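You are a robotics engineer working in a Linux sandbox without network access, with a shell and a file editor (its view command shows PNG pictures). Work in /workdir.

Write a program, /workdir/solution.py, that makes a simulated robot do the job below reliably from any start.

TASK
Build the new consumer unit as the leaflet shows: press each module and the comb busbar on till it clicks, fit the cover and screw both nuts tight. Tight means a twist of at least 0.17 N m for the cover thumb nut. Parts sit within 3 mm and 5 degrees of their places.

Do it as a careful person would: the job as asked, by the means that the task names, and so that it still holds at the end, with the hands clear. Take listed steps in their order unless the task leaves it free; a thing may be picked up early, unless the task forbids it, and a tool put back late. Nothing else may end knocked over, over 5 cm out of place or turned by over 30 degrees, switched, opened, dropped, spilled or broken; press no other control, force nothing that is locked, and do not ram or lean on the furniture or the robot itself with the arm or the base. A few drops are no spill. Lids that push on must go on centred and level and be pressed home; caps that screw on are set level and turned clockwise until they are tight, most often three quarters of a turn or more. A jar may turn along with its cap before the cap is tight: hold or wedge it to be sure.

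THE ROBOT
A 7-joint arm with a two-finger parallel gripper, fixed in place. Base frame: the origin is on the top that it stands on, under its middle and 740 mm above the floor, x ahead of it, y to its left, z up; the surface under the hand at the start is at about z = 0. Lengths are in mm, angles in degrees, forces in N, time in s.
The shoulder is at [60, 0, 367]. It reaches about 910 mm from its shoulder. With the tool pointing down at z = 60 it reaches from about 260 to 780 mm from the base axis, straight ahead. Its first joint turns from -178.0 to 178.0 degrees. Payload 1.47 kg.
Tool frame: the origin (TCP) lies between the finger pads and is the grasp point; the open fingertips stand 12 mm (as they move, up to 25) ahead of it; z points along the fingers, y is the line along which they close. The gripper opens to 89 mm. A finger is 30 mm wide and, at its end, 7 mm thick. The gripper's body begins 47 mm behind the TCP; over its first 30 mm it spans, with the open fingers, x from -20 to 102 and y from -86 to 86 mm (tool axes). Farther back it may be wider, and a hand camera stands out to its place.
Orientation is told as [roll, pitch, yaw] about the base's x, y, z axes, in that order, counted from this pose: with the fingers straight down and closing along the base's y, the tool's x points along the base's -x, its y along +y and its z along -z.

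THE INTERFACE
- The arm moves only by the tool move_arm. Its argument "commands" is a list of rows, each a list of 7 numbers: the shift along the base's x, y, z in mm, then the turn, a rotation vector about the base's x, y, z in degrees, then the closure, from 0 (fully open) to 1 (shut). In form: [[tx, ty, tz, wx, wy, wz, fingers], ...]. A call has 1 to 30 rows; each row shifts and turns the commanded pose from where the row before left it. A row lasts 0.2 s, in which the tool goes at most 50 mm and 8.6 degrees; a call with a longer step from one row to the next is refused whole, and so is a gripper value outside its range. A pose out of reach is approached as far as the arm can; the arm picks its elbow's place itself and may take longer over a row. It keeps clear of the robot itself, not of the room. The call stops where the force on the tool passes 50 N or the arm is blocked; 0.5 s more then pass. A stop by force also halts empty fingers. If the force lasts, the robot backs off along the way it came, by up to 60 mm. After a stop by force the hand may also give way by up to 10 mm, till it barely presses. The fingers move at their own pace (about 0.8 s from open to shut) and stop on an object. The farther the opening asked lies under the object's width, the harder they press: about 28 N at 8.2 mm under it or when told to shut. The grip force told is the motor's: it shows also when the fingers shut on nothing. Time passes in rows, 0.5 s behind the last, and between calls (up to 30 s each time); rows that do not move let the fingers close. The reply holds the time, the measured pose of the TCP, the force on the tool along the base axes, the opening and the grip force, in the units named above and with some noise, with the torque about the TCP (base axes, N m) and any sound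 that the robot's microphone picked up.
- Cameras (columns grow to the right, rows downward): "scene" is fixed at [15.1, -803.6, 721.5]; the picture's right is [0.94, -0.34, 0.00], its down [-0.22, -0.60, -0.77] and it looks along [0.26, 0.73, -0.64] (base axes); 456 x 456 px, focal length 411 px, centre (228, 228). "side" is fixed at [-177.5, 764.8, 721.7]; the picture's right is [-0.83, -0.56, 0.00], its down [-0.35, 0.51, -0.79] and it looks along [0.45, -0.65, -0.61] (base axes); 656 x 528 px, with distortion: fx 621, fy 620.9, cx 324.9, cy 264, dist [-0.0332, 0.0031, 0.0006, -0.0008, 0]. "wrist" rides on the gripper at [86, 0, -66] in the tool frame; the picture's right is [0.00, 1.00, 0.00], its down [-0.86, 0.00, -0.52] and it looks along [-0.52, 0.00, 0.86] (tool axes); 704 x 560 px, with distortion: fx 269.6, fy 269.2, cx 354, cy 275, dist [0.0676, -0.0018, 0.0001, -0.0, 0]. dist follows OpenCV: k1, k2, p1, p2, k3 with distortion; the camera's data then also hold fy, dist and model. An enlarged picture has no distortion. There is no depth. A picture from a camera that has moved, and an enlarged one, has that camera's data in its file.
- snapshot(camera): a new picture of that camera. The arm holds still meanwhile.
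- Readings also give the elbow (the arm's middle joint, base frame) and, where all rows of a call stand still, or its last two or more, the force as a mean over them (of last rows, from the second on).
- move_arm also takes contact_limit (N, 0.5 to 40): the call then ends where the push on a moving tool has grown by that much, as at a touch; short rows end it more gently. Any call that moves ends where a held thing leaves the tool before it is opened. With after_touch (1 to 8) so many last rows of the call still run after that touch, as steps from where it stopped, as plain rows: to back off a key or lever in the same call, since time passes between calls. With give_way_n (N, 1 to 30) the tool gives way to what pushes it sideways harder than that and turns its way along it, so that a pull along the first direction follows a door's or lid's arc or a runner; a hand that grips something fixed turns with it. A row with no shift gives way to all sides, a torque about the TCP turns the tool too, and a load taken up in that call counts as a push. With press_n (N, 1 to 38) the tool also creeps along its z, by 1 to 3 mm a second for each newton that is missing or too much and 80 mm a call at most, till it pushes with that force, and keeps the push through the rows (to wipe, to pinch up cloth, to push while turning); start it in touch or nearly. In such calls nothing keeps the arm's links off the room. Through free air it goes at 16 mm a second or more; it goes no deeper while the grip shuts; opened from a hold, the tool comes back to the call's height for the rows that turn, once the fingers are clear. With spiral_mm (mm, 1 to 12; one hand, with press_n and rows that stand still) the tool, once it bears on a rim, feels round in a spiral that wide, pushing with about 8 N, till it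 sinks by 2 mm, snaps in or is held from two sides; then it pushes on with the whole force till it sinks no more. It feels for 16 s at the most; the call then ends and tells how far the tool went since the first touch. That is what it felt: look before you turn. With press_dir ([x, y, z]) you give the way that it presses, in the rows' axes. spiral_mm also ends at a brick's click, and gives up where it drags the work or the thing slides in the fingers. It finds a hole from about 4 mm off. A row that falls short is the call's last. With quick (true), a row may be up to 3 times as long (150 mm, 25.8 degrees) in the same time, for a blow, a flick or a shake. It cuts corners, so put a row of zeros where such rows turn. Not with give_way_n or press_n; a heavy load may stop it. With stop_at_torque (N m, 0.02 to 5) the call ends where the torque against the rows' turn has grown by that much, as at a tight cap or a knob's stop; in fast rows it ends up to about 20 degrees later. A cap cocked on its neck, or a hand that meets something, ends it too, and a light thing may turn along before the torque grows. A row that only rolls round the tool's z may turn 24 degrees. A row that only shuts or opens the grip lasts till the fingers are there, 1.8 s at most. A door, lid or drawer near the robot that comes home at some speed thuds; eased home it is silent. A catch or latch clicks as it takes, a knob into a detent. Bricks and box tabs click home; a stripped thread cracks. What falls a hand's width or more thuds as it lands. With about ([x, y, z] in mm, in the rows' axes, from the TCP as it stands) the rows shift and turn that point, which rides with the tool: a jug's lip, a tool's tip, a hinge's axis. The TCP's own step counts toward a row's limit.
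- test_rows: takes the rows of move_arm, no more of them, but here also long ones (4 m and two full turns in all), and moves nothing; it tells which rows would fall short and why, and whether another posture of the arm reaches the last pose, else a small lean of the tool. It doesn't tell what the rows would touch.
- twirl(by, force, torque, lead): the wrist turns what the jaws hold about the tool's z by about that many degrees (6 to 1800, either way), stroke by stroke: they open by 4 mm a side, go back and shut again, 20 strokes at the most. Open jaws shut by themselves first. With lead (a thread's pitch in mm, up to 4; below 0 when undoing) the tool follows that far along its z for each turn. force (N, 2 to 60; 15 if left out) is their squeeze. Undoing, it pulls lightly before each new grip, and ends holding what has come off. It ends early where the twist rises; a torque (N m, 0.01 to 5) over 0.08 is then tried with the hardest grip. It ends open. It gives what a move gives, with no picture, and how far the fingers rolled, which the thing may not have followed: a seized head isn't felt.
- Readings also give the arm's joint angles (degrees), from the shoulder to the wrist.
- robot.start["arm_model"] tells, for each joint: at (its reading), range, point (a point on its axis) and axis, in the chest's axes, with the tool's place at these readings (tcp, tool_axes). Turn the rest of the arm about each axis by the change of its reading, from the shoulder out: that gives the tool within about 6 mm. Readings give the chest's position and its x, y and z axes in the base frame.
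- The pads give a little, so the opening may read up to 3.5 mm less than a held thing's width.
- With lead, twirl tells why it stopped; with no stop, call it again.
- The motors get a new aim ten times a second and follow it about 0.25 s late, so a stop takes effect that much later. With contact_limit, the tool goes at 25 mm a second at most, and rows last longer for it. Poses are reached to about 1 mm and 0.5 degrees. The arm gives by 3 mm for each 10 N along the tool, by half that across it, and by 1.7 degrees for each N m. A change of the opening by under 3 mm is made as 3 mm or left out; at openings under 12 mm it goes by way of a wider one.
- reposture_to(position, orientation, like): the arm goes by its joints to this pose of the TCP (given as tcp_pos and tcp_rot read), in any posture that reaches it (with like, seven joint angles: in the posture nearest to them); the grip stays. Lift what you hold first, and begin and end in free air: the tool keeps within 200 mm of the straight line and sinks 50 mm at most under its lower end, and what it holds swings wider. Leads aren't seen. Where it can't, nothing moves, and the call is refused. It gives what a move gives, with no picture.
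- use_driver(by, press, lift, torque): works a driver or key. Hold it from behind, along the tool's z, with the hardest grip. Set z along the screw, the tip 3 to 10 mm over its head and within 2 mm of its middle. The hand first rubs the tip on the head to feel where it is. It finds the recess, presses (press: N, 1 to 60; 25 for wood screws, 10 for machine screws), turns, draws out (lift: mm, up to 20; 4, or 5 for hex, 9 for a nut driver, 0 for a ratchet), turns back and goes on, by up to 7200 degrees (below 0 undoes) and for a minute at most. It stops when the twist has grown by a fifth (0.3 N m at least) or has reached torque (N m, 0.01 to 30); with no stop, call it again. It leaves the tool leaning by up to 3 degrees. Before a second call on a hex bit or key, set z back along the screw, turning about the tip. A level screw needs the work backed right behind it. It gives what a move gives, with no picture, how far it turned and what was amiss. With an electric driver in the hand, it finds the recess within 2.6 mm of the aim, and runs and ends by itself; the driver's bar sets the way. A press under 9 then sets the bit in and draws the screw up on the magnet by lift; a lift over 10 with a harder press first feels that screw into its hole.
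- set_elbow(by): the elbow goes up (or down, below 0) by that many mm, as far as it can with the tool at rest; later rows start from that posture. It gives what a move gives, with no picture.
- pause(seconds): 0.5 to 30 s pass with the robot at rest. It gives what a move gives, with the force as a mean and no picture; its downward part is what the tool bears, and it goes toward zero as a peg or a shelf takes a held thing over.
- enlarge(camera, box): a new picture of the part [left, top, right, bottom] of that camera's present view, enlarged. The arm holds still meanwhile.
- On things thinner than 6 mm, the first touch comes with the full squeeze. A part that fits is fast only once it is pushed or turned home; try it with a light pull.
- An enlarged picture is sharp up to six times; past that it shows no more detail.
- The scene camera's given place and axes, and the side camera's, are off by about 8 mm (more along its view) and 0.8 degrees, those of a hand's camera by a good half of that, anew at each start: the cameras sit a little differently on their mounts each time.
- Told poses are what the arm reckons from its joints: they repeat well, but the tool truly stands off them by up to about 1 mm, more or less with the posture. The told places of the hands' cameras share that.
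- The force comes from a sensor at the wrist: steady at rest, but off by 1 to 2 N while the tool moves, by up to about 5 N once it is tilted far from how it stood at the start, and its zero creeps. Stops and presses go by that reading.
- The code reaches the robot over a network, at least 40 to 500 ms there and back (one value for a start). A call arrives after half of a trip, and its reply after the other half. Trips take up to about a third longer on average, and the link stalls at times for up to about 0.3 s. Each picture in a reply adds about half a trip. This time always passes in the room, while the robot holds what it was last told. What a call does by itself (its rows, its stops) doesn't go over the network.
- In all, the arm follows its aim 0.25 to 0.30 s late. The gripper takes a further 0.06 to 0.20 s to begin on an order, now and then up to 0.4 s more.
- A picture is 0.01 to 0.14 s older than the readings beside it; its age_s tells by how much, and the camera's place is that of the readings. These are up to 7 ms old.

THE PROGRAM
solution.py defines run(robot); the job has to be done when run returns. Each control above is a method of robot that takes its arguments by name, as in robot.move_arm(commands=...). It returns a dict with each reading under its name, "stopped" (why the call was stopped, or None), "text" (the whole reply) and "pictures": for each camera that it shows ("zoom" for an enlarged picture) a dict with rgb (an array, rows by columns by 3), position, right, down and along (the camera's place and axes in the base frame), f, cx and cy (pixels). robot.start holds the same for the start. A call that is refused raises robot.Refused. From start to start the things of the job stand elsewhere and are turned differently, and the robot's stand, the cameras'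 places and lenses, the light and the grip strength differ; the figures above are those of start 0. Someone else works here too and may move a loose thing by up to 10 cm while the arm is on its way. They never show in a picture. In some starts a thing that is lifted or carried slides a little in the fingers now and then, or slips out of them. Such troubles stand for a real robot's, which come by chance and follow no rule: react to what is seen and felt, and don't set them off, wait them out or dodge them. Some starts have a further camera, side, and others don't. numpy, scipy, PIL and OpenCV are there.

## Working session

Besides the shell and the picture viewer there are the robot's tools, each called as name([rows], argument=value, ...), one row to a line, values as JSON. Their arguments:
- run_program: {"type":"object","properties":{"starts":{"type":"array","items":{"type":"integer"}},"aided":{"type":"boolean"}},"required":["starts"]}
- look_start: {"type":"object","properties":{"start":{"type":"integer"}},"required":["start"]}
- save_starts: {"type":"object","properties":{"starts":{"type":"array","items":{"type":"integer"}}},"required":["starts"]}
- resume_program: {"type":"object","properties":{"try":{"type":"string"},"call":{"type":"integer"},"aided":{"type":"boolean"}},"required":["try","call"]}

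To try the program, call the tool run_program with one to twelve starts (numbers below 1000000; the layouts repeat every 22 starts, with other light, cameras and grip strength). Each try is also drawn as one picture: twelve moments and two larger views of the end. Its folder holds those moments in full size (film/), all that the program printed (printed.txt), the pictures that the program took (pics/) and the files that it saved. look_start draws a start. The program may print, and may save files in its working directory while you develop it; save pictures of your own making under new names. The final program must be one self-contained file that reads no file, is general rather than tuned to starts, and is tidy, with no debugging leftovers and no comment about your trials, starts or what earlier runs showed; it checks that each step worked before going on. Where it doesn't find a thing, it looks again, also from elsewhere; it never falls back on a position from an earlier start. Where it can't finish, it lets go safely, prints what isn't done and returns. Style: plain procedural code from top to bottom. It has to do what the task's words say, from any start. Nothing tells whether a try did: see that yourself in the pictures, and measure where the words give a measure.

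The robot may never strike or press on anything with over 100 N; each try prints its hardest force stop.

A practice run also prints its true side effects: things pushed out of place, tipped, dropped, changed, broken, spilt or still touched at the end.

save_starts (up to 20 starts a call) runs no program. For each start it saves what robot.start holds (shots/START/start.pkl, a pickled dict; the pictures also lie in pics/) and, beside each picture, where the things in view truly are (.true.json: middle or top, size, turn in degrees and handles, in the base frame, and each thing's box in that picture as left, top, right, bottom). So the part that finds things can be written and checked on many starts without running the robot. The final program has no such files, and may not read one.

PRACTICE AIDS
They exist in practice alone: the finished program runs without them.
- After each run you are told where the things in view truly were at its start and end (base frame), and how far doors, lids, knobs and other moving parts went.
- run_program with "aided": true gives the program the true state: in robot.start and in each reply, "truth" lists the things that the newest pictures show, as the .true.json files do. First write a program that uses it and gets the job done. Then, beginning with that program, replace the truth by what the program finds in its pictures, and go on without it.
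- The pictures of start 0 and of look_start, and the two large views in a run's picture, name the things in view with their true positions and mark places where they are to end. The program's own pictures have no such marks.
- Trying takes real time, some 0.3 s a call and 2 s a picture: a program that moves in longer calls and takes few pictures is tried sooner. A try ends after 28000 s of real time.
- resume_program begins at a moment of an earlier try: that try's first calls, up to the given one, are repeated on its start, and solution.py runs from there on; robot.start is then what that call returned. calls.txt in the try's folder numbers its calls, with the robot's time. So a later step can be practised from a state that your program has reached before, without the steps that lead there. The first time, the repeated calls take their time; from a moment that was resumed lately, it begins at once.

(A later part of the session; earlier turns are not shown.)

```bash
cd /workdir && cat src/a_head.py src/b_models.py src/c_vision.py
```

```text
"""Build the consumer unit: eight modules, the comb busbar, the cover and two thumb nuts.

Every part is modelled by coloured boxes and cylinders. The models are found in the hand
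camera's pictures, fitted to their edges, and used to plan grasps and clear paths.
Lengths are in mm and angles in degrees; poses are 4 x 4 matrices in the base frame.
"""
import itertools

import cv2
import numpy as np
from scipy.spatial import ConvexHull
from scipy.spatial.transform import Rotation

things = {}   # everything in the room, by name, with its pose once that is known
state = {}    # the robot's last readings and the camera's calibration
SURE = 0.42   # the least score at which a thing counts as seen
PLAIN = 0.62  # the score that leaves no doubt


# ---------------------------------------------------------------- poses

def rot(x=0.0, y=0.0, z=0.0):
    return Rotation.from_rotvec([x, y, z], degrees=True).as_matrix()


def pose(R=np.eye(3), p=(0, 0, 0)):
    T = np.eye(4)
    T[:3, :3], T[:3, 3] = R, p
    return T


def shift(x=0.0, y=0.0, z=0.0):
    return pose(p=(x, y, z))


def turn(x=0.0, y=0.0, z=0.0):
    return pose(rot(x, y, z))


def inv(T):
    return np.linalg.inv(T)


def apply(T, points):
    return np.asarray(points, float) @ T[:3, :3].T + T[:3, 3]


def unit(v):
    return v / np.maximum(np.linalg.norm(v, axis=-1, keepdims=True), 1e-9)


def rotvec(R):
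    return Rotation.from_matrix(R).as_rotvec(degrees=True)


def apart(A, B):
    """Distance and angle between two poses."""
    return np.linalg.norm(A[:3, 3] - B[:3, 3]), np.linalg.norm(rotvec(A[:3, :3] @ B[:3, :3].T))


def heading(T):
    return np.degrees(np.arctan2(T[1, 0], T[0, 0]))


# ---------------------------------------------------------------- models

BLANK = 'blanking module'
# Along the rail: each module's place, its ways and its toggle's colour.
MODULES = {'isolator': (-72, 2, 'red'), 'earth leakage breaker': (-36, 2, 'black'), 'purple breaker': (-9, 1, 'purple'),
           'blue breaker': (9, 1, 'blue'), 'orange breaker': (27, 1, 'orange'), 'yellow breaker': (45, 1, 'yellow'),
           'green breaker': (63, 1, 'green'), BLANK: (81, 1, None)}
NUTS, PITCH = {'left nut': -113, 'right nut': 113}, 1.0
PAINTS = {'wood': (128, 107, 85), 'pine': (165, 137, 102), 'groove': (70, 55, 40),
          'white': (178, 177, 177), 'black': (50, 50, 52), 'slate': (76, 77, 83), 'grey': (124, 128, 134),
          'brass': (175, 145, 75), 'copper': (125, 75, 55), 'handle': (85, 108, 133),
          'red': (185, 75, 75), 'purple': (112, 82, 150), 'blue': (75, 108, 180), 'orange': (190, 112, 62),
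          'yellow': (210, 195, 80), 'green': (68, 122, 82)}
PAINT = {name: i for i, name in enumerate(PAINTS)}
RGB = np.array(list(PAINTS.values()), float)
EDGE = -1  # in place of a paint: any sharp change of lightness
TOGGLES = {name: PAINT[colour] for name, (_, _, colour) in MODULES.items() if colour}


def box(x, y, z, paint='white', round_=False):
    """One row of a shape. A range is (from, to), or one number for plus and minus that."""
    x, y, z = (sorted(r) if np.ndim(r) else (-r, r) for r in (x, y, z))
    return np.array([x[0], y[0], z[0], x[1], y[1], z[1], PAINT[paint], round_], float)


def disc(x, y, radius, z, paint):
    return box((x - radius, x + radius), (y - radius, y + radius), z, paint, True)


def module_shape(ways, colour):
    half = 9 * ways - 0.2
    body = 'white' if colour else 'grey'
    rows = [box(half, 43, (5, 45.9), body), box(half, (-43, -18.2), (0, 5), body), box(half, (18.2, 43), (0, 5), body),
            box(half, 22.5, (45.9, 65.8), body)]
    if colour:
        rows += [box(half - 2.3, (-15.2, -4.8), (65.8, 74.1), colour), box(half - 0.6, (12, 21), (65.8, 66.1), colour),
                 box(half - 1.6, (-22.8, -22.5), (52.2, 63.3), colour)]
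        for x in 18 * np.arange(ways) - 9 * (ways - 1):
            rows += [box((x - 4.4, x + 4.4), (-36.5, -33.3), (45.9, 46), 'black'), disc(x, 33, 4, (45.9, 46), 'grey'),
                     box((x - 4.5, x + 4.5), (-43.2, -43), (2, 7), 'black')]
    return np.array(rows)


def unit_shape():
    rows = [box(154, 94, (0, 18), 'wood'), box(130, 73.9, (18, 25.8), 'white'), box(91, 17.5, (25.8, 33.5), 'white')]
    rows += [box((x - 5.5, x + 5.5), 2.5, (33.5, 33.6), 'slate') for x in np.arange(-81, 82, 18)]
    for s, colour in ((-1, 'blue'), (1, 'green')):
        rows += [box(126.4, (67 * s, 70.3 * s), (25.8, 37), 'white'), box((123 * s, 126.4 * s), 70.3, (25.8, 37), 'white'),
                 box((90.8 * s, 97.7 * s), 15.8, (25.8, 51), 'slate'),
                 disc(113 * s, 0, 7, (25.8, 88.8), 'white'), disc(113 * s, 0, 3, (88.8, 103), 'white'),
                 box((13 * s, 87 * s), (53.8, 62.3), (25.8, 33.5), colour),
                 box((15.2 * s, 84.9 * s), (56, 61), (33.5, 40.3), 'brass'),
                 disc(143 * s, 83, 7.2, (18, 18.4), 'white'), disc(143 * s, -83, 7.2, (18, 18.4), 'white')]
    return np.array(rows)


def cover_shape():
    rows = [box(85.5, (38.1, 53.8), (66.6, 81.2), 'handle')]
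    for s in (-1, 1):
        rows += [box(129.4, (23.2 * s, 73.4 * s), (63, 66.6), 'white'), box((91 * s, 129.4 * s), 23.2, (63, 66.6), 'white'),
                 box(129.4, (71 * s, 73.4 * s), (0, 63), 'white'), box((127 * s, 129.4 * s), 71, (0, 63), 'white'),
                 disc(113 * s, 0, 3.9, (66.8, 67), 'black')]
    edges = [-90, -54, -18, 0, 18, 36, 54, 72, 90]
    paints = ['red', 'black', 'purple', 'blue', 'orange', 'yellow', 'green', 'grey']
    rows += [box((a + 1.45, b - 1.45), (-44.4, -31), (67.2, 67.5), p) for a, b, p in zip(edges, edges[1:], paints)]
    return np.array(rows)


def busbar_shape():
    rows = [box(52.8, 5.75, (8.3, 12.7), 'slate'), box(7.8, (-15.6, 3.9), (8.3, 22.3), 'slate')]
    return np.array(rows + [box((x - 3, x + 3), 0.55, (0, 8.3), 'copper') for x in np.arange(-45, 46, 18)])


def nut_shape():
    return np.array([disc(0, 0, 12.5, (7.6, 20.2), 'black'), disc(0, 0, 8.2, (0, 7.6), 'brass')])


def fingertip(gap):
    """How far the fingertips stand ahead of the TCP."""
    return np.sqrt(55 ** 2 - (gap / 2 - 8.9) ** 2) - 30


def hand_shape(gap):
    """The gripper in its tool frame; the last two rows are the camera and its strut."""
    finger = [(15, (0, 7.5), (-40, 0)), (9, (7, 13), (-40, -8)), (14.5, (0, 20), (-56, -37)),
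              (7.5, (12, 36), (-72, -50)), (7.5, (20, 42), (-100, -66))]
    rows = [box(x, s * (gap / 2 + np.array(y)), fingertip(gap) + np.array(z), 'black') for x, y, z in finger for s in (-1, 1)]
    return np.array(rows + [box((-24, 31), 52, (-80, -46), 'white'), box(38, 52, (-185, -80), 'white'),
                            box((-56, -30), 17, (-120, -82), 'black'), box((70, 106), 14, (-100, -63), 'black'),
                            box((37, 80), 6, (-125, -88), 'black')])


def bounds(shape):
    return np.array([shape[:, :3].min(0), shape[:, 3:6].max(0)])


def shifted(shape, offset):
    return shape + np.r_[offset, offset, 0, 0]


def corners(shape):
    return np.vstack([shape[:, list(columns)] for columns in itertools.product((0, 3), (1, 4), (2, 5))])


def middle(thing):
    return apply(thing['pose'], bounds(thing['shape']).mean(0))


def size_of(thing):
    return np.ptp(bounds(thing['shape']), axis=0).max()


def solid_rows(shape):
    return shape[(shape[:, 3:6] - shape[:, :3]).min(1) > 0.6]


def resting_poses(shape):
    """The poses in which a shape lies still on a level top, its middle over the origin; the steadiest first."""
    solid = solid_rows(shape)
    points = corners(solid)
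    weight = np.average((solid[:, :3] + solid[:, 3:6]) / 2, 0, np.prod(solid[:, 3:6] - solid[:, :3], 1))
    rests = []
    for normal in np.unique(ConvexHull(points).equations[:, :3].round(6) + 0.0, axis=0):
        R = Rotation.align_vectors([[0, 0, -1]], [normal])[0].as_matrix()
        around = (points - weight) @ R.T
        height = -around[:, 2].min()
        margin = -ConvexHull(around[around[:, 2] < 0.01 - height, :2]).equations[:, 2].max()
        if margin > 0.1 * height:
            centre = R @ bounds(shape).mean(0)
            rests.append((margin / height, pose(R, (-centre[0], -centre[1], height - (R @ weight)[2]))))
    return [T for _, T in sorted(rests, key=lambda rest: -rest[0])]


def make_thing(name, shape, paint, rests=None, solid=None):
    return {'name': name, 'shape': shape, 'paint': PAINT[paint], 'pose': None, 'opaque': True,
            'solid': solid_rows(shape) if solid is None else solid, 'rests': rests or resting_poses(shape)}


def make_parts():
    """The things to look for, by name. Modules may also stand in a slotted stand, the busbar in a grooved block."""
    raised = shift(z=8)
    sheet = np.array([box(210, (0, 306), (-3, 0), 'white')])
    prop = np.array([box(210, y, z, 'white') for y, z in (((0, 306), (-40, 0)), ((20, 250), (-100, 0)), ((50, 190), (-170, 0)))])
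    block = np.array([box(60, (-30.2, -2.2), (0, 16), 'pine'), box(60, 2.2, (0, 15.8), 'groove'),
                      box(60, (2.2, 19.8), (0, 16), 'pine')])
    parts = [make_thing('unit', unit_shape(), 'white', [shift()]),
             make_thing('leaflet', sheet, 'white', [shift(y=-78, z=2) @ turn(x=59.2)], prop),
             make_thing('cover', cover_shape(), 'white', [shift()])]
    for name, (_, ways, colour) in MODULES.items():
        shape = module_shape(ways, colour)
        parts.append(make_thing(name, shape, 'white' if colour else 'grey', [raised] + resting_poses(shape)))
    parts.append(dict(make_thing('block', block, 'pine', [shift(y=5.2)]), opaque=False))
    parts.append(make_thing('busbar', busbar_shape(), 'slate', [raised] + resting_poses(busbar_shape())))
    nut_rests = [shift(), shift(z=20.2) @ turn(x=180), shift(y=10, z=12.5) @ turn(x=90)]
    parts += [make_thing(name, nut_shape(), 'black', nut_rests) for name in NUTS]
    return {part['name']: part for part in parts}


def add_fixture(name, rows, T=np.eye(4), opaque=True):
    """Add something to keep clear of. One that isn't opaque is a mere zone, which hides nothing in a picture."""
    things[name] = {'name': name, 'shape': np.array(rows), 'solid': np.array(rows), 'pose': T, 'opaque': opaque}


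def obstacles(*skipped):
    return [thing for thing in things.values() if thing['pose'] is not None and not any(thing is other for other in skipped)]


def scenery(*skipped):
    return [thing for thing in obstacles(*skipped) if thing['opaque']]


def clearance(shape, poses, things, limit=40.0):
    """The least gap between a shape and the things, for each pose of the shape; limit where it is wider."""
    poses = np.reshape(poses, (-1, 4, 4))
    gaps = np.full(len(poses), limit)
    half = (shape[:, 3:6] - shape[:, :3]) / 2
    centres = np.einsum('pij,nj->pni', poses[:, :3, :3], shape[:, :3] + half) + poses[:, None, :3, 3]
    for thing in things:
        R, solid = thing['pose'][:3, :3], thing['solid']
        local, (low, high) = (centres - thing['pose'][:3, 3]) @ R, bounds(solid)
        p, n = np.nonzero(np.linalg.norm(local - local.clip(low, high), axis=2) - np.linalg.norm(half, axis=1) < gaps[:, None])
        size = (solid[:, 3:6] - solid[:, :3]) / 2
        between = local[p, n][:, None] - solid[:, :3] - size
        rough = np.linalg.norm(np.maximum(np.abs(between) - size, 0), axis=2) - np.linalg.norm(half[n], axis=1)[:, None]
        k, m = np.nonzero(rough < gaps[p, None])
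        if len(k):
            own = poses[:, :3, :3].transpose(0, 2, 1) @ R
            crossed = unit(np.cross(own[:, :, None], np.eye(3)) + 1e-6).reshape(-1, 9, 3)
            axes = np.concatenate([own, np.broadcast_to(np.eye(3), own.shape), crossed], 1)
            spans, axes = np.abs(axes @ own.transpose(0, 2, 1))[p[k]], axes[p[k]]
            gap = (np.abs(axes @ between[k, m, :, None]) - np.abs(axes) @ size[m, :, None] - spans @ half[n[k], :, None])
            np.minimum.at(gaps, p[k], gap.max(1)[:, 0])
    return gaps



# ---------------------------------------------------------------- pictures and edge fitting

def cast(shape, origin, rays):
    """Where rays first meet a shape: distance (inf for a miss) and row."""
    rays = np.where(np.abs(rays) < 1e-9, 1e-9, rays)[:, None]
    a, b = (shape[:, :3] - origin) / rays, (shape[:, 3:6] - origin) / rays
    near, far = np.minimum(a, b), np.maximum(a, b)
    for i in np.flatnonzero(shape[:, 7]):
        centre, radius = (shape[i, :2] + shape[i, 3:5]) / 2 - origin[:2], (shape[i, 3] - shape[i, 0]) / 2
        flat = rays[:, 0, :2]
        square = (flat ** 2).sum(1)
        middle = flat @ centre / square
        spread = middle ** 2 - (centre @ centre - radius ** 2) / square
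        root = np.sqrt(np.abs(spread)) * np.sign(spread)
        near[:, i, :2], far[:, i, :2] = (middle - root)[:, None], (middle + root)[:, None]
    near, far = near.max(2), far.min(2)
    near[(near >= far) | (near < 0)] = np.inf
    return near.min(1), near.argmin(1)


def trace(things, origin, rays):
    """Distance, paint and index of the first thing on each ray; wood and -1 where there is none."""
    depth, paint, owner = np.full(len(rays), np.inf), np.zeros(len(rays), int), np.full(len(rays), -1)
    for k, thing in enumerate(things):
        shape, T = thing['shape'], thing['pose']
        low, high = shape[:, :3].min(0), shape[:, 3:6].max(0)
        centre = apply(T, (low + high) / 2) - origin
        close = np.flatnonzero(centre @ centre - (rays @ centre) ** 2 < ((high - low) ** 2).sum() / 4)
        if len(close):
            d, row = cast(shape, apply(inv(T), origin), rays[close] @ T[:3, :3])
            hit = d < depth[close]
            depth[close[hit]], paint[close[hit]], owner[close[hit]] = d[hit], shape[row[hit], 6], k
    return depth, paint, owner


def project(K, camera, points):
    local = (points - camera[:3, 3]) @ camera[:3, :3]
    return local[..., :2] / np.maximum(local[..., 2:], 1e-3) * K[[0, 1], [0, 1]] + K[:2, 2]


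def outline(shape, eye, step):
    """Points along a shape's edges with their directions; eye sets the cylinders' flanks."""
    points, tangents = [], []

    def line(a, b):
        length = np.linalg.norm(b - a)
        if length > 1.5:
            n = int(np.clip(length / step, 2, 30))
            points.append(a + (b - a) * ((np.arange(n) + 0.8) / (n + 0.6))[:, None])
            tangents.append(np.tile((b - a) / length, (n, 1)))

    for entry in shape:
        ends = entry[:6].reshape(2, 3)
        faces = [(0, 1) if size > 0.5 else (1,) for size in ends[1] - ends[0]]
        if entry[7]:
            centre, radius = ends.mean(0)[:2], (ends[1, 0] - ends[0, 0]) / 2
            angles = np.linspace(0, 2 * np.pi, max(10, int(6 * radius / step)), endpoint=False)
            c, s = np.cos(angles), np.sin(angles)
            for z in ends[faces[2], 2]:
                points.append(np.c_[centre[0] + radius * c, centre[1] + radius * s, 0 * c + z])
                tangents.append(np.c_[-s, c, 0 * c])
            away = eye[:2] - centre
            if np.linalg.norm(away) > radius:
                for sign in (-1, 1):
                    angle = np.arctan2(away[1], away[0]) + sign * np.arccos(radius / np.linalg.norm(away))
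                    flank = centre + radius * np.array([np.cos(angle), np.sin(angle)])
                    line(np.r_[flank, ends[0, 2]], np.r_[flank, ends[1, 2]])
            continue
        for axis in range(3):
            for corner in itertools.product(*[(0,) if k == axis else faces[k] for k in range(3)]):
                a = ends[corner, [0, 1, 2]]
                b = a.copy()
                b[axis] = ends[1, axis]
                line(a, b)
    return np.vstack(points), np.vstack(tangents)


def visible_edges(view, camera, shape, T, others, step, ridges=False):
    """The model's edge points that show in a view, with the change of colour expected across each.

    With ridges, the rims of upward faces count within one paint too: such a face is lighter than what lies under it.
    """
    eye = camera[:3, 3]
    local, tangent = outline(shape, apply(inv(T), eye), step)
    points, tangent = apply(T, local), tangent @ T[:3, :3].T
    uv = project(view['K'], camera, points)
    height, width = view['image'].shape[:2]
    across = np.cross(unit(points - eye), tangent)
    keep = ((uv > 4).all(1) & (uv < (width - 5, height - 5)).all(1) & (np.linalg.norm(across, axis=1) > 0.25))
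    local, points, tangent, across = local[keep], points[keep], tangent[keep], unit(across[keep])
    distance = np.linalg.norm(points - eye, axis=1)
    aside = np.maximum(0.3, 0.8 * distance / view['K'][0, 0])[:, None] * across
    things = [{'shape': shape, 'pose': T}] + others
    rays = [unit(points + s * aside - eye) for s in (-1, 1)]
    (d0, p0, o0), (d1, p1, o1) = (trace(things, eye, ray) for ray in rays)
    width = np.linalg.norm(aside, axis=1)
    z0, z1 = ((eye[2] + d.clip(0, 1e4) * ray[:, 2] - points[:, 2]) / width for d, ray in zip((d0, d1), rays))
    ridge = ridges & (p0 == p1) & (np.maximum(z0, z1) > -0.5) & (np.minimum(z0, z1) < -0.9) & (np.abs(tangent[:, 2]) < 0.5)
    keep = ((p0 != p1) | ridge) & (np.abs(np.minimum(d0, d1) - distance) < 1 + 6 * width) & (np.where(d0 < d1, o0, o1) == 0)
    change = RGB[p1] - RGB[p0] + (ridge * (z1 - z0))[:, None]
    change -= 0.75 * change.mean(1, keepdims=True)
    # Shadows on wood are as dark as slate, so there only the change of hue counts.
    by_hue = (np.minimum(p0, p1) <= PAINT['pine']) & (np.maximum(p0, p1) == PAINT['slate'])
    wood = unit(RGB[PAINT['wood']] * state['white'])
    change[by_hue] -= np.outer(change[by_hue] @ wood, wood)
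    return local[keep], tangent[keep] @ T[:3, :3], unit(change[keep])


def match_edges(view, camera, T, edges, reach):
    """Search across each edge point for the expected change of colour, up to reach mm either way.

    Gives each point's pixel normal, the offset found along it in pixels, and that find's strength.
    """
    K, (local, tangent, change) = view['K'], edges
    points = apply(T, local)
    uv = project(K, camera, points)
    along = unit(project(K, camera, points + 0.1 * tangent @ T[:3, :3].T) - uv)
    normal = np.c_[-along[:, 1], along[:, 0]]
    pixel = np.linalg.norm(points - camera[:3, 3], axis=1) / K[0, 0]
    stride = np.maximum(0.5, reach / pixel / 10)
    offsets = stride[:, None] * np.arange(-12, 13)
    profile = 0
    for slide in (-1.5, 0, 1.5):
        at = ((uv + slide * along)[:, None] + offsets[..., None] * normal[:, None]).astype(np.float32)
        colours = cv2.remap(view['image'], at[..., 0], at[..., 1], cv2.INTER_LINEAR, borderMode=cv2.BORDER_REPLICATE)
        profile = profile + (colours * change[:, None]).sum(2) / 3
    slope = profile[:, 3:-1] - profile[:, 1:-3] + 0.5 * (profile[:, 4:] - profile[:, :-4])
    best = 1 + np.argmax((slope * np.exp(-0.5 * (np.arange(-10, 11) / 8) ** 2))[:, 1:-1], 1)
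    every = np.arange(len(best))
    for _ in range(2):
        best = np.clip(best + np.argmax([slope[every, best + k] for k in (-1, 0, 1)], 0) - 1, 1, 19)
    a, b, c = (slope[every, best + k] for k in (-1, 0, 1))
    fraction = np.clip(0.5 * (a - c) / np.minimum(a - 2 * b + c, -1e-6), -1, 1)
    return normal, (best - 10 + fraction) * stride, np.where((b >= a) & (b >= c), b, 0), pixel


def camera_of(view):
    return view['told'] @ state['mount']


def fit(thing, views, others, slack, reaches, axes=np.eye(3), mount_slack=(1e-4, 1e-4)):
    """Move a thing onto its edges in the views. Gives its pose, the share of edges found, and the camera's mount.

    slack: how far it may shift along and turn about the given axes. mount_slack frees the camera's mount as well.
    """
    shape, start, centre = thing['shape'], thing['pose'], middle(thing)
    step = max(2.0, size_of(thing) / 50)
    prior = np.diag(np.r_[slack, np.repeat(mount_slack, 3), np.full(3 * len(views), 0.3)] ** -2.0)
    x, edges = np.zeros(len(prior)), {}
    for n, reach in enumerate(list(reaches) + [reaches[-1]]):
        T = pose(rot(*axes @ x[3:6]), centre + axes @ x[:3]) @ shift(*-centre) @ start
        mount = state['mount'] @ pose(rot(*x[9:12]), x[6:9])
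        H, g, found = prior.copy(), -prior @ x, [np.zeros(1)]
        for i, view in enumerate(views):
            camera = shift(*x[12 + 3 * i:15 + 3 * i]) @ view['told'] @ mount
            if n % 3 == 0:
                edges[i] = visible_edges(view, camera, shape, T, others + view['hand'], step, thing.get('ridges', False))
            if not len(edges[i][0]):
                continue
            normal, offset, strength, pixel = match_edges(view, camera, T, edges[i], reach)
            points = apply(T, edges[i][0])
            local = apply(inv(camera), points)
            seen = np.c_[normal, -(normal * local[:, :2]).sum(1) / local[:, 2]] / unit(local)[:, 2:]
            across = seen @ camera[:3, :3].T
            J = np.zeros((len(points), len(x)))
            J[:, :3], J[:, 3:6] = across @ axes, np.radians(np.cross(points - centre, across)) @ axes
            J[:, 6:9], J[:, 9:12], J[:, 12 + 3 * i:15 + 3 * i] = -seen, -np.radians(np.cross(local, seen)), -across
            error, noise = offset * pixel, 0.4 + 0.5 * pixel
            weight = np.clip((strength - 3) / 20, 0, 1) / (1 + (error / (0.3 * (reach + pixel))) ** 2) / noise ** 2
            H += J.T @ (J * weight[:, None])
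            g += J.T @ (weight * error)
            found.append((strength > 5) & (np.abs(error) < noise))
        x += np.linalg.solve(H, g)
    return T, np.concatenate(found).mean(), mount
```

```bash
cd /workdir && cat src/d_detect.py
```

```text
# ---------------------------------------------------------------- finding things

def tone(rgb):
    """Red against blue, green against both, and lightness, as logarithms."""
    return np.log(rgb + 8) @ np.array([[1, -0.5, 1 / 3], [0, 1, 1 / 3], [-1, -0.5, 1 / 3]], np.float32)


def likeness(view, paint):
    """How well each pixel of a view suits a paint, from 0 to 255. Shade may darken a paint more than light brightens it."""
    if paint == EDGE and paint not in view['likeness']:
        slope = np.hypot(*np.gradient(np.log(view['image'].mean(2) + 8)))
        view['likeness'][paint] = cv2.convertScaleAbs(255 * cv2.GaussianBlur((40 * slope).clip(0, 1) ** 2, (0, 0), 1))
    if paint not in view['likeness']:
        wanted, wooden = tone(RGB[paint]), paint <= PAINT['groove']
        if wooden:
            spread = (0.11, 0.04, 0.5 if paint == PAINT['wood'] else 0.25)
        else:
            spread = (0.075, 0.035, 0.33) + np.hypot(*wanted[:2]) * np.array([0.25, 0.14, 0])
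        off = (tone(view['image'] * np.float32(200 / state['white'])) - np.float32(wanted)) / np.float32(spread)
        off[..., 2] = np.maximum(off[..., 2], off[..., 2] * (0.2 if paint == PAINT['black'] else 0.65))
        value = (1 + (off ** 2).sum(2) / 6) ** -3
        view['likeness'][paint] = cv2.convertScaleAbs(value * (255 if wooden else 255 - likeness(view, PAINT['wood'])))
    return view['likeness'][paint]


def usual(paint):
    """The likeness to a paint that a pixel has by chance."""
    return 0.06 if np.hypot(*tone(RGB[paint])[:2]) > 0.4 and paint > PAINT['groove'] else 0.3


def free_pixels(view, things):
    """1 where a view shows none of the things, else 0."""
    mask, camera = np.ones(view['image'].shape[:2], np.float32), camera_of(view)
    for thing in things + view['hand']:
        for row in thing['shape']:
            points = apply(thing['pose'], corners(row[None]))
            depth = (points - camera[:3, 3]) @ camera[:3, 2]
            if depth.max() > 10:
                uv = project(view['K'], camera, points + np.maximum(10 - depth, 0)[:, None] * camera[:3, 2])
                cv2.fillConvexPoly(mask, cv2.convexHull(uv.round().astype(np.int32)), 0)
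    return mask


def top_view(thing, rest):
    """A resting thing from above: patches (paint, area, sample points), points on its rim, and a ring of points around it."""
    points = apply(rest, corners(thing['shape']))
    step = max(1.5, np.ptp(points, axis=0).max() / 70)
    x, y = np.meshgrid(*[np.arange(points[:, k].min() - 7 * step, points[:, k].max() + 7 * step, step) for k in (0, 1)])
    eye = np.array([0, 0, 1e5])
    rays = unit(np.c_[x.ravel(), y.ravel(), 0 * x.ravel()] - eye)
    depth, paint, owner = trace([{'shape': thing['shape'], 'pose': rest}], eye, rays)
    random, patches = np.random.default_rng(0), []
    for p in np.unique(paint[owner == 0]):
        cells = np.flatnonzero(cv2.erode(((owner == 0) & (paint == p)).reshape(x.shape).astype(np.uint8), np.ones((2, 2))))
        if len(cells) > 3 and (p == thing['paint'] or p not in (PAINT['grey'], PAINT['brass'], PAINT['copper'])):
            some = random.permutation(cells)[:int(1.2 * len(cells) ** 0.5)]
            patches.append((p, len(cells) * step ** 2, eye + depth[some, None] * rays[some]))
    away = cv2.distanceTransform((owner != 0).reshape(x.shape).astype(np.uint8), cv2.DIST_L2, 3)
    ring = random.permutation(np.flatnonzero((away > 2.5) & (away < 5)))[:36]
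    ring = np.c_[x.ravel()[ring], y.ravel()[ring], np.full(len(ring), max(points[:, 2].min(), 0))]
    rim = random.permutation(np.flatnonzero((owner == 0) & cv2.dilate(away, np.ones((3, 3))).ravel().astype(bool)))[:60]
    return patches, eye + depth[rim, None] * rays[rim], ring


def bench_margin(points):
    """How far inside the bench's outline points lie."""
    return -(points[..., :2] @ state['bench'][:, :2].T + state['bench'][:, 2]).max(-1)


def find_bench(chart):
    """The outline of the widest stretch of wood on a map, as the equations of its sides."""
    wood = cv2.morphologyEx((layer(chart, PAINT['wood'], 0)[0] > 0.4).astype(np.uint8), cv2.MORPH_OPEN, np.ones((3, 3)))
    _, labels, sizes, _ = cv2.connectedComponentsWithStats(cv2.morphologyEx(wood, cv2.MORPH_CLOSE, np.ones((7, 7))))
    return ConvexHull(chart['grid'][labels == 1 + sizes[1:, cv2.CC_STAT_AREA].argmax()]).equations


def make_map(views, known, centre, radius, cell):
    """A square of the bench, with each view's pixels that the known things leave free."""
    ticks = np.arange(-radius, radius, cell)
    grid = np.stack(np.meshgrid(centre[0] + ticks, centre[1] + ticks), 2).astype(np.float32)
    return {'views': views, 'free': [free_pixels(view, known) for view in views], 'grid': grid, 'cell': cell,
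            'bench': bench_margin(grid) > 15, 'layers': {}}


def layer(chart, paint, z):
    """The mean and the least likeness to a paint, over the views, of the map's points at height z."""
    key = (paint, 4 * round(z / 4))
    if key not in chart['layers']:
        grid, cell = chart['grid'], chart['cell']
        least = np.ones(grid.shape[:2], np.float32)
        total, count = 0.4 * usual(paint) * least, 0.5 * least
        for view, free in zip(chart['views'], chart['free']):
            camera = inv(camera_of(view))
            warp = view['K'] @ np.c_[cell * camera[:3, :2], apply(camera, [*grid[0, 0], key[1]])]
            value, shown = (cv2.warpPerspective(image, warp, grid.shape[:2], flags=cv2.INTER_LINEAR | cv2.WARP_INVERSE_MAP)
                            for image in (likeness(view, paint) / np.float32(255), free))
            total, count, least = total + value * shown, count + shown, np.minimum(least, value + 1 - shown)
        chart['layers'][key] = total / count, np.where(count > 1, least, 0.4)
    return chart['layers'][key]


def guesses(thing, rest, chart, fallen):
    """The likeliest poses of a thing in one resting pose, with scores. A toppled module may lie on white: its rim tells it."""
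    patches, rim, ring = top_view(thing, rest)
    cell, size, radius = chart['cell'], len(chart['grid']), np.linalg.norm(ring[:, :2], axis=1).max()
    paint, area, body = max(patches, key=lambda patch: patch[1])
    rough = cv2.blur(layer(chart, paint, np.median(body[:, 2]))[0], (int(1.6 * radius / cell) | 1,) * 2)
    likely = (rough > 0.4 * area / (1.6 * radius) ** 2) & chart['bench']
    stride = 2 if likely.sum() > 5000 and radius > 40 else 1
    v, u = np.nonzero(likely[::stride, ::stride])
    if not len(u):
        return []
    at, yaws = (v * size + u) * stride, np.arange(0, 360, 7.5)
    cos, sin = np.cos(np.radians(yaws))[:, None], np.sin(np.radians(yaws))[:, None]

    def mean(points, paint, kind):
        offsets = [np.round((x * sin + y * cos) / cell) * size + np.round((x * cos - y * sin) / cell) for x, y, _ in points]
        return sum(layer(chart, paint, z)[kind].take(at + offset.astype(int), mode='clip')
                   for offset, z in zip(offsets, points[:, 2])) / len(points)

    if fallen and thing['name'] in TOGGLES and rest[2, 2] < 0.5:
        scores = area ** 0.35 * (np.log(0.03 + mean(rim, EDGE, 0)) - 0.7 * np.log(0.03 + mean(body, EDGE, 0)) - 0.5)
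    else:
        scores = area ** 0.35 * np.log(1.03 - mean(ring, paint, 1))
    for p, extent, points in patches:
        scores += extent ** 0.35 * np.log((0.03 + mean(points, p, 0)) / (0.02 + usual(p)))
    places, found = chart['grid'].reshape(-1, 2)[at], []
    for _ in range(5):
        k, i = np.unravel_index(scores.argmax(), scores.shape)
        found.append((scores[k, i], shift(*places[i]) @ turn(z=yaws[k]) @ rest))
        alike = np.cos(np.radians(yaws - yaws[k])) > (-2 if thing['shape'][:, 7].all() else 0.5)
        scores[np.ix_(alike, np.linalg.norm(places - places[i], axis=1) < 0.6 * radius)] = -np.inf
    return found


def agreement(thing, views, others):
    """How well the views' colours suit a thing at its pose, from 0 to 1; small paints count for much, a hidden thing for little.

    Modules differ in little but their toggles, so a toggle has to show its own colour, and more of it than of any other.
    """
    sums, counts, shown, toggle = np.zeros((len(RGB), len(RGB))), np.zeros(len(RGB)), 0.0, TOGGLES.get(thing['name'])
    for view in views:
        camera, K = camera_of(view), view['K']
        uv = project(K, camera, apply(thing['pose'], corners(thing['shape'])))
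        u, v = (a.ravel().round().astype(int) for a in np.meshgrid(*np.linspace(uv.min(0), uv.max(0), 45).T))
        rays = unit(np.c_[u, v, np.ones(len(u))] @ inv(K).T) @ camera[:3, :3].T
        depth, paint, _ = trace([thing], camera[:3, 3], rays)
        seen = np.isfinite(depth) & (u >= 0) & (v >= 0) & (u < view['image'].shape[1]) & (v < view['image'].shape[0])
        seen[seen] = depth[seen] < trace(others + view['hand'], camera[:3, 3], rays[seen])[0]
        shown = max(shown, seen.sum() / max(np.isfinite(depth).sum(), 1))
        for p in np.unique(paint[seen]):
            cells = seen & (paint == p)
            counts[p] += cells.sum()
            for q in ({*TOGGLES.values()} - {PAINT['black']} if p == toggle else set()) | {p}:
                sums[p, q] += likeness(view, q)[v[cells], u[cells]].sum() / 255
    counts[PAINT['copper']] = 0
    weights, means = counts ** 0.35 * (counts > 0.004 * counts.sum()), sums / np.maximum(counts, 1)[:, None]
    identity = 1 if not toggle else means[toggle, toggle] / max(0.15, means[toggle].max()) if weights[toggle] else 0.4
    return identity * min(1, 2 * shown) * np.exp(weights @ np.log(0.03 + means.diagonal()) / max(weights.sum(), 1))


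def best_views(thing, views, count=3):
    """The views that show a thing largest and most of it."""
    def worth(view):
        camera, size = camera_of(view), np.array(view['image'].shape[1::-1])
        uv = project(view['K'], camera, apply(thing['pose'], corners(thing['shape'])))
        return ((uv > 0) & (uv < size * (1, 0.9))).all(1).mean() * view['K'][0, 0] / np.linalg.norm(camera[:3, 3] - middle(thing))
    return sorted(views, key=worth, reverse=True)[:count]


def in_block(thing, T):
    """The busbar stands upright on the bench only in its grooved block."""
    return thing['name'] == 'busbar' and T[2, 2] > 0.95 and T[2, 3] < 40


def on_white(thing, T):
    """Whether a module at T has toppled into the unit's base, which is as white as itself."""
    toppled = thing['name'] in TOGGLES and T[2, 2] < 0.5
    return bool(toppled and (np.abs(apply(inv(things['unit']['pose']), T[:3, 3])[:2]) < (150, 90)).all())


def misfit(thing, T, others):
    """How far a thing at T stands inside another, or floats, in tenths of its size. The leaflet has to face the robot."""
    height, worst = lowest(thing['solid'], T), -clearance(thing['solid'], T, others)[0]
    if thing['name'] != 'leaflet':
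        worst = max(worst, -height, min(height - 8, clearance(thing['solid'], T, obstacles(thing))[0]))
    elif T[:2, 2] @ T[:2, 3] > 0:
        return np.inf
    return max(worst, 0) / max(8, size_of(thing) / 10)


def judge(thing, T, views, others, reach, fallen=False):
    """Fit a thing that rests about at T; a fallen one may lie higher, and lean. Gives how sure it is (0 to 1), and the pose."""
    trial = dict(thing, pose=T, ridges=on_white(thing, T))
    if in_block(thing, T):
        trial['shape'] = np.vstack([thing['shape'], shifted(things['block']['shape'], (0, 0, -8))])
    views = best_views(trial, views)
    slack = (reach, reach, reach, 6, 6, 6) if fallen else (reach, reach, state['height_slack'], 0.3, 0.3, 6)
    trial['pose'], edges, _ = fit(trial, views, others, slack, reach * np.array([1, 0.8, 0.6, 0.4, 0.3]))
    return np.sqrt(edges * agreement(trial, views, others)) / (1 + misfit(thing, trial['pose'], others) ** 3), trial['pose']


def surest(finds):
    return max(finds, key=lambda found: found[0])


def polish(thing, found, views, others, reach, fallen):
    """Try a find again turned and shifted a little, and end for end, for as long as that makes it surer."""
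    step, sides = size_of(thing) / 9, [(1, 0), (-1, 0), (0, 1), (0, -1)]
    nudges = [shift(x * step, y * step) @ turn(z=yaw) for x, y in [(0, 0)] + sides for yaw in (-15, 0, 15)]
    if fallen:
        nudges += [shift(z=step), shift(z=-step)] + [turn(20 * x, 20 * y) for x, y in sides]
    for _ in range(5 if fallen else 3):
        sure, T = found
        centre = pose(rot(z=heading(T)), middle(dict(thing, pose=T)))
        poses = [centre @ nudge @ inv(centre) @ T for nudge in nudges] + [T @ turn(z=180)] * (thing['name'] in TOGGLES)
        found = surest([found] + [judge(thing, trial, views, others, reach, fallen) for trial in poses])
        if found[0] < sure + 0.03:
            break
    return found


def search(thing, chart, others, fallen=False):
    """A thing's likeliest pose on a map, and how sure that is; while there is doubt, the runners-up are polished too."""
    reach, poses = max(2 * chart['cell'], size_of(thing) / 14), [] if thing['pose'] is None else [thing['pose']]
    heights = {12, 28, max(40, 4 * round(thing['seats'][0][2, 3] / 4))} if fallen else {0}
    for rest, height in itertools.product(thing['rests'], heights):
        poses += [T for score, T in guesses(thing, shift(z=height) @ rest, chart, fallen) if score > -3]
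    finds = [judge(thing, T, chart['views'], others, reach, fallen) for T in poses if misfit(thing, T, others) < 1]
    best = (0.0, None)
    for _ in range(4):
        if finds and best[0] < PLAIN:
            found = surest(finds)
            finds = [other for other in finds if max(apart(other[1], found[1])) > 6]
            best = surest([best, polish(thing, found, chart['views'], others, reach, fallen)])
    return best
```

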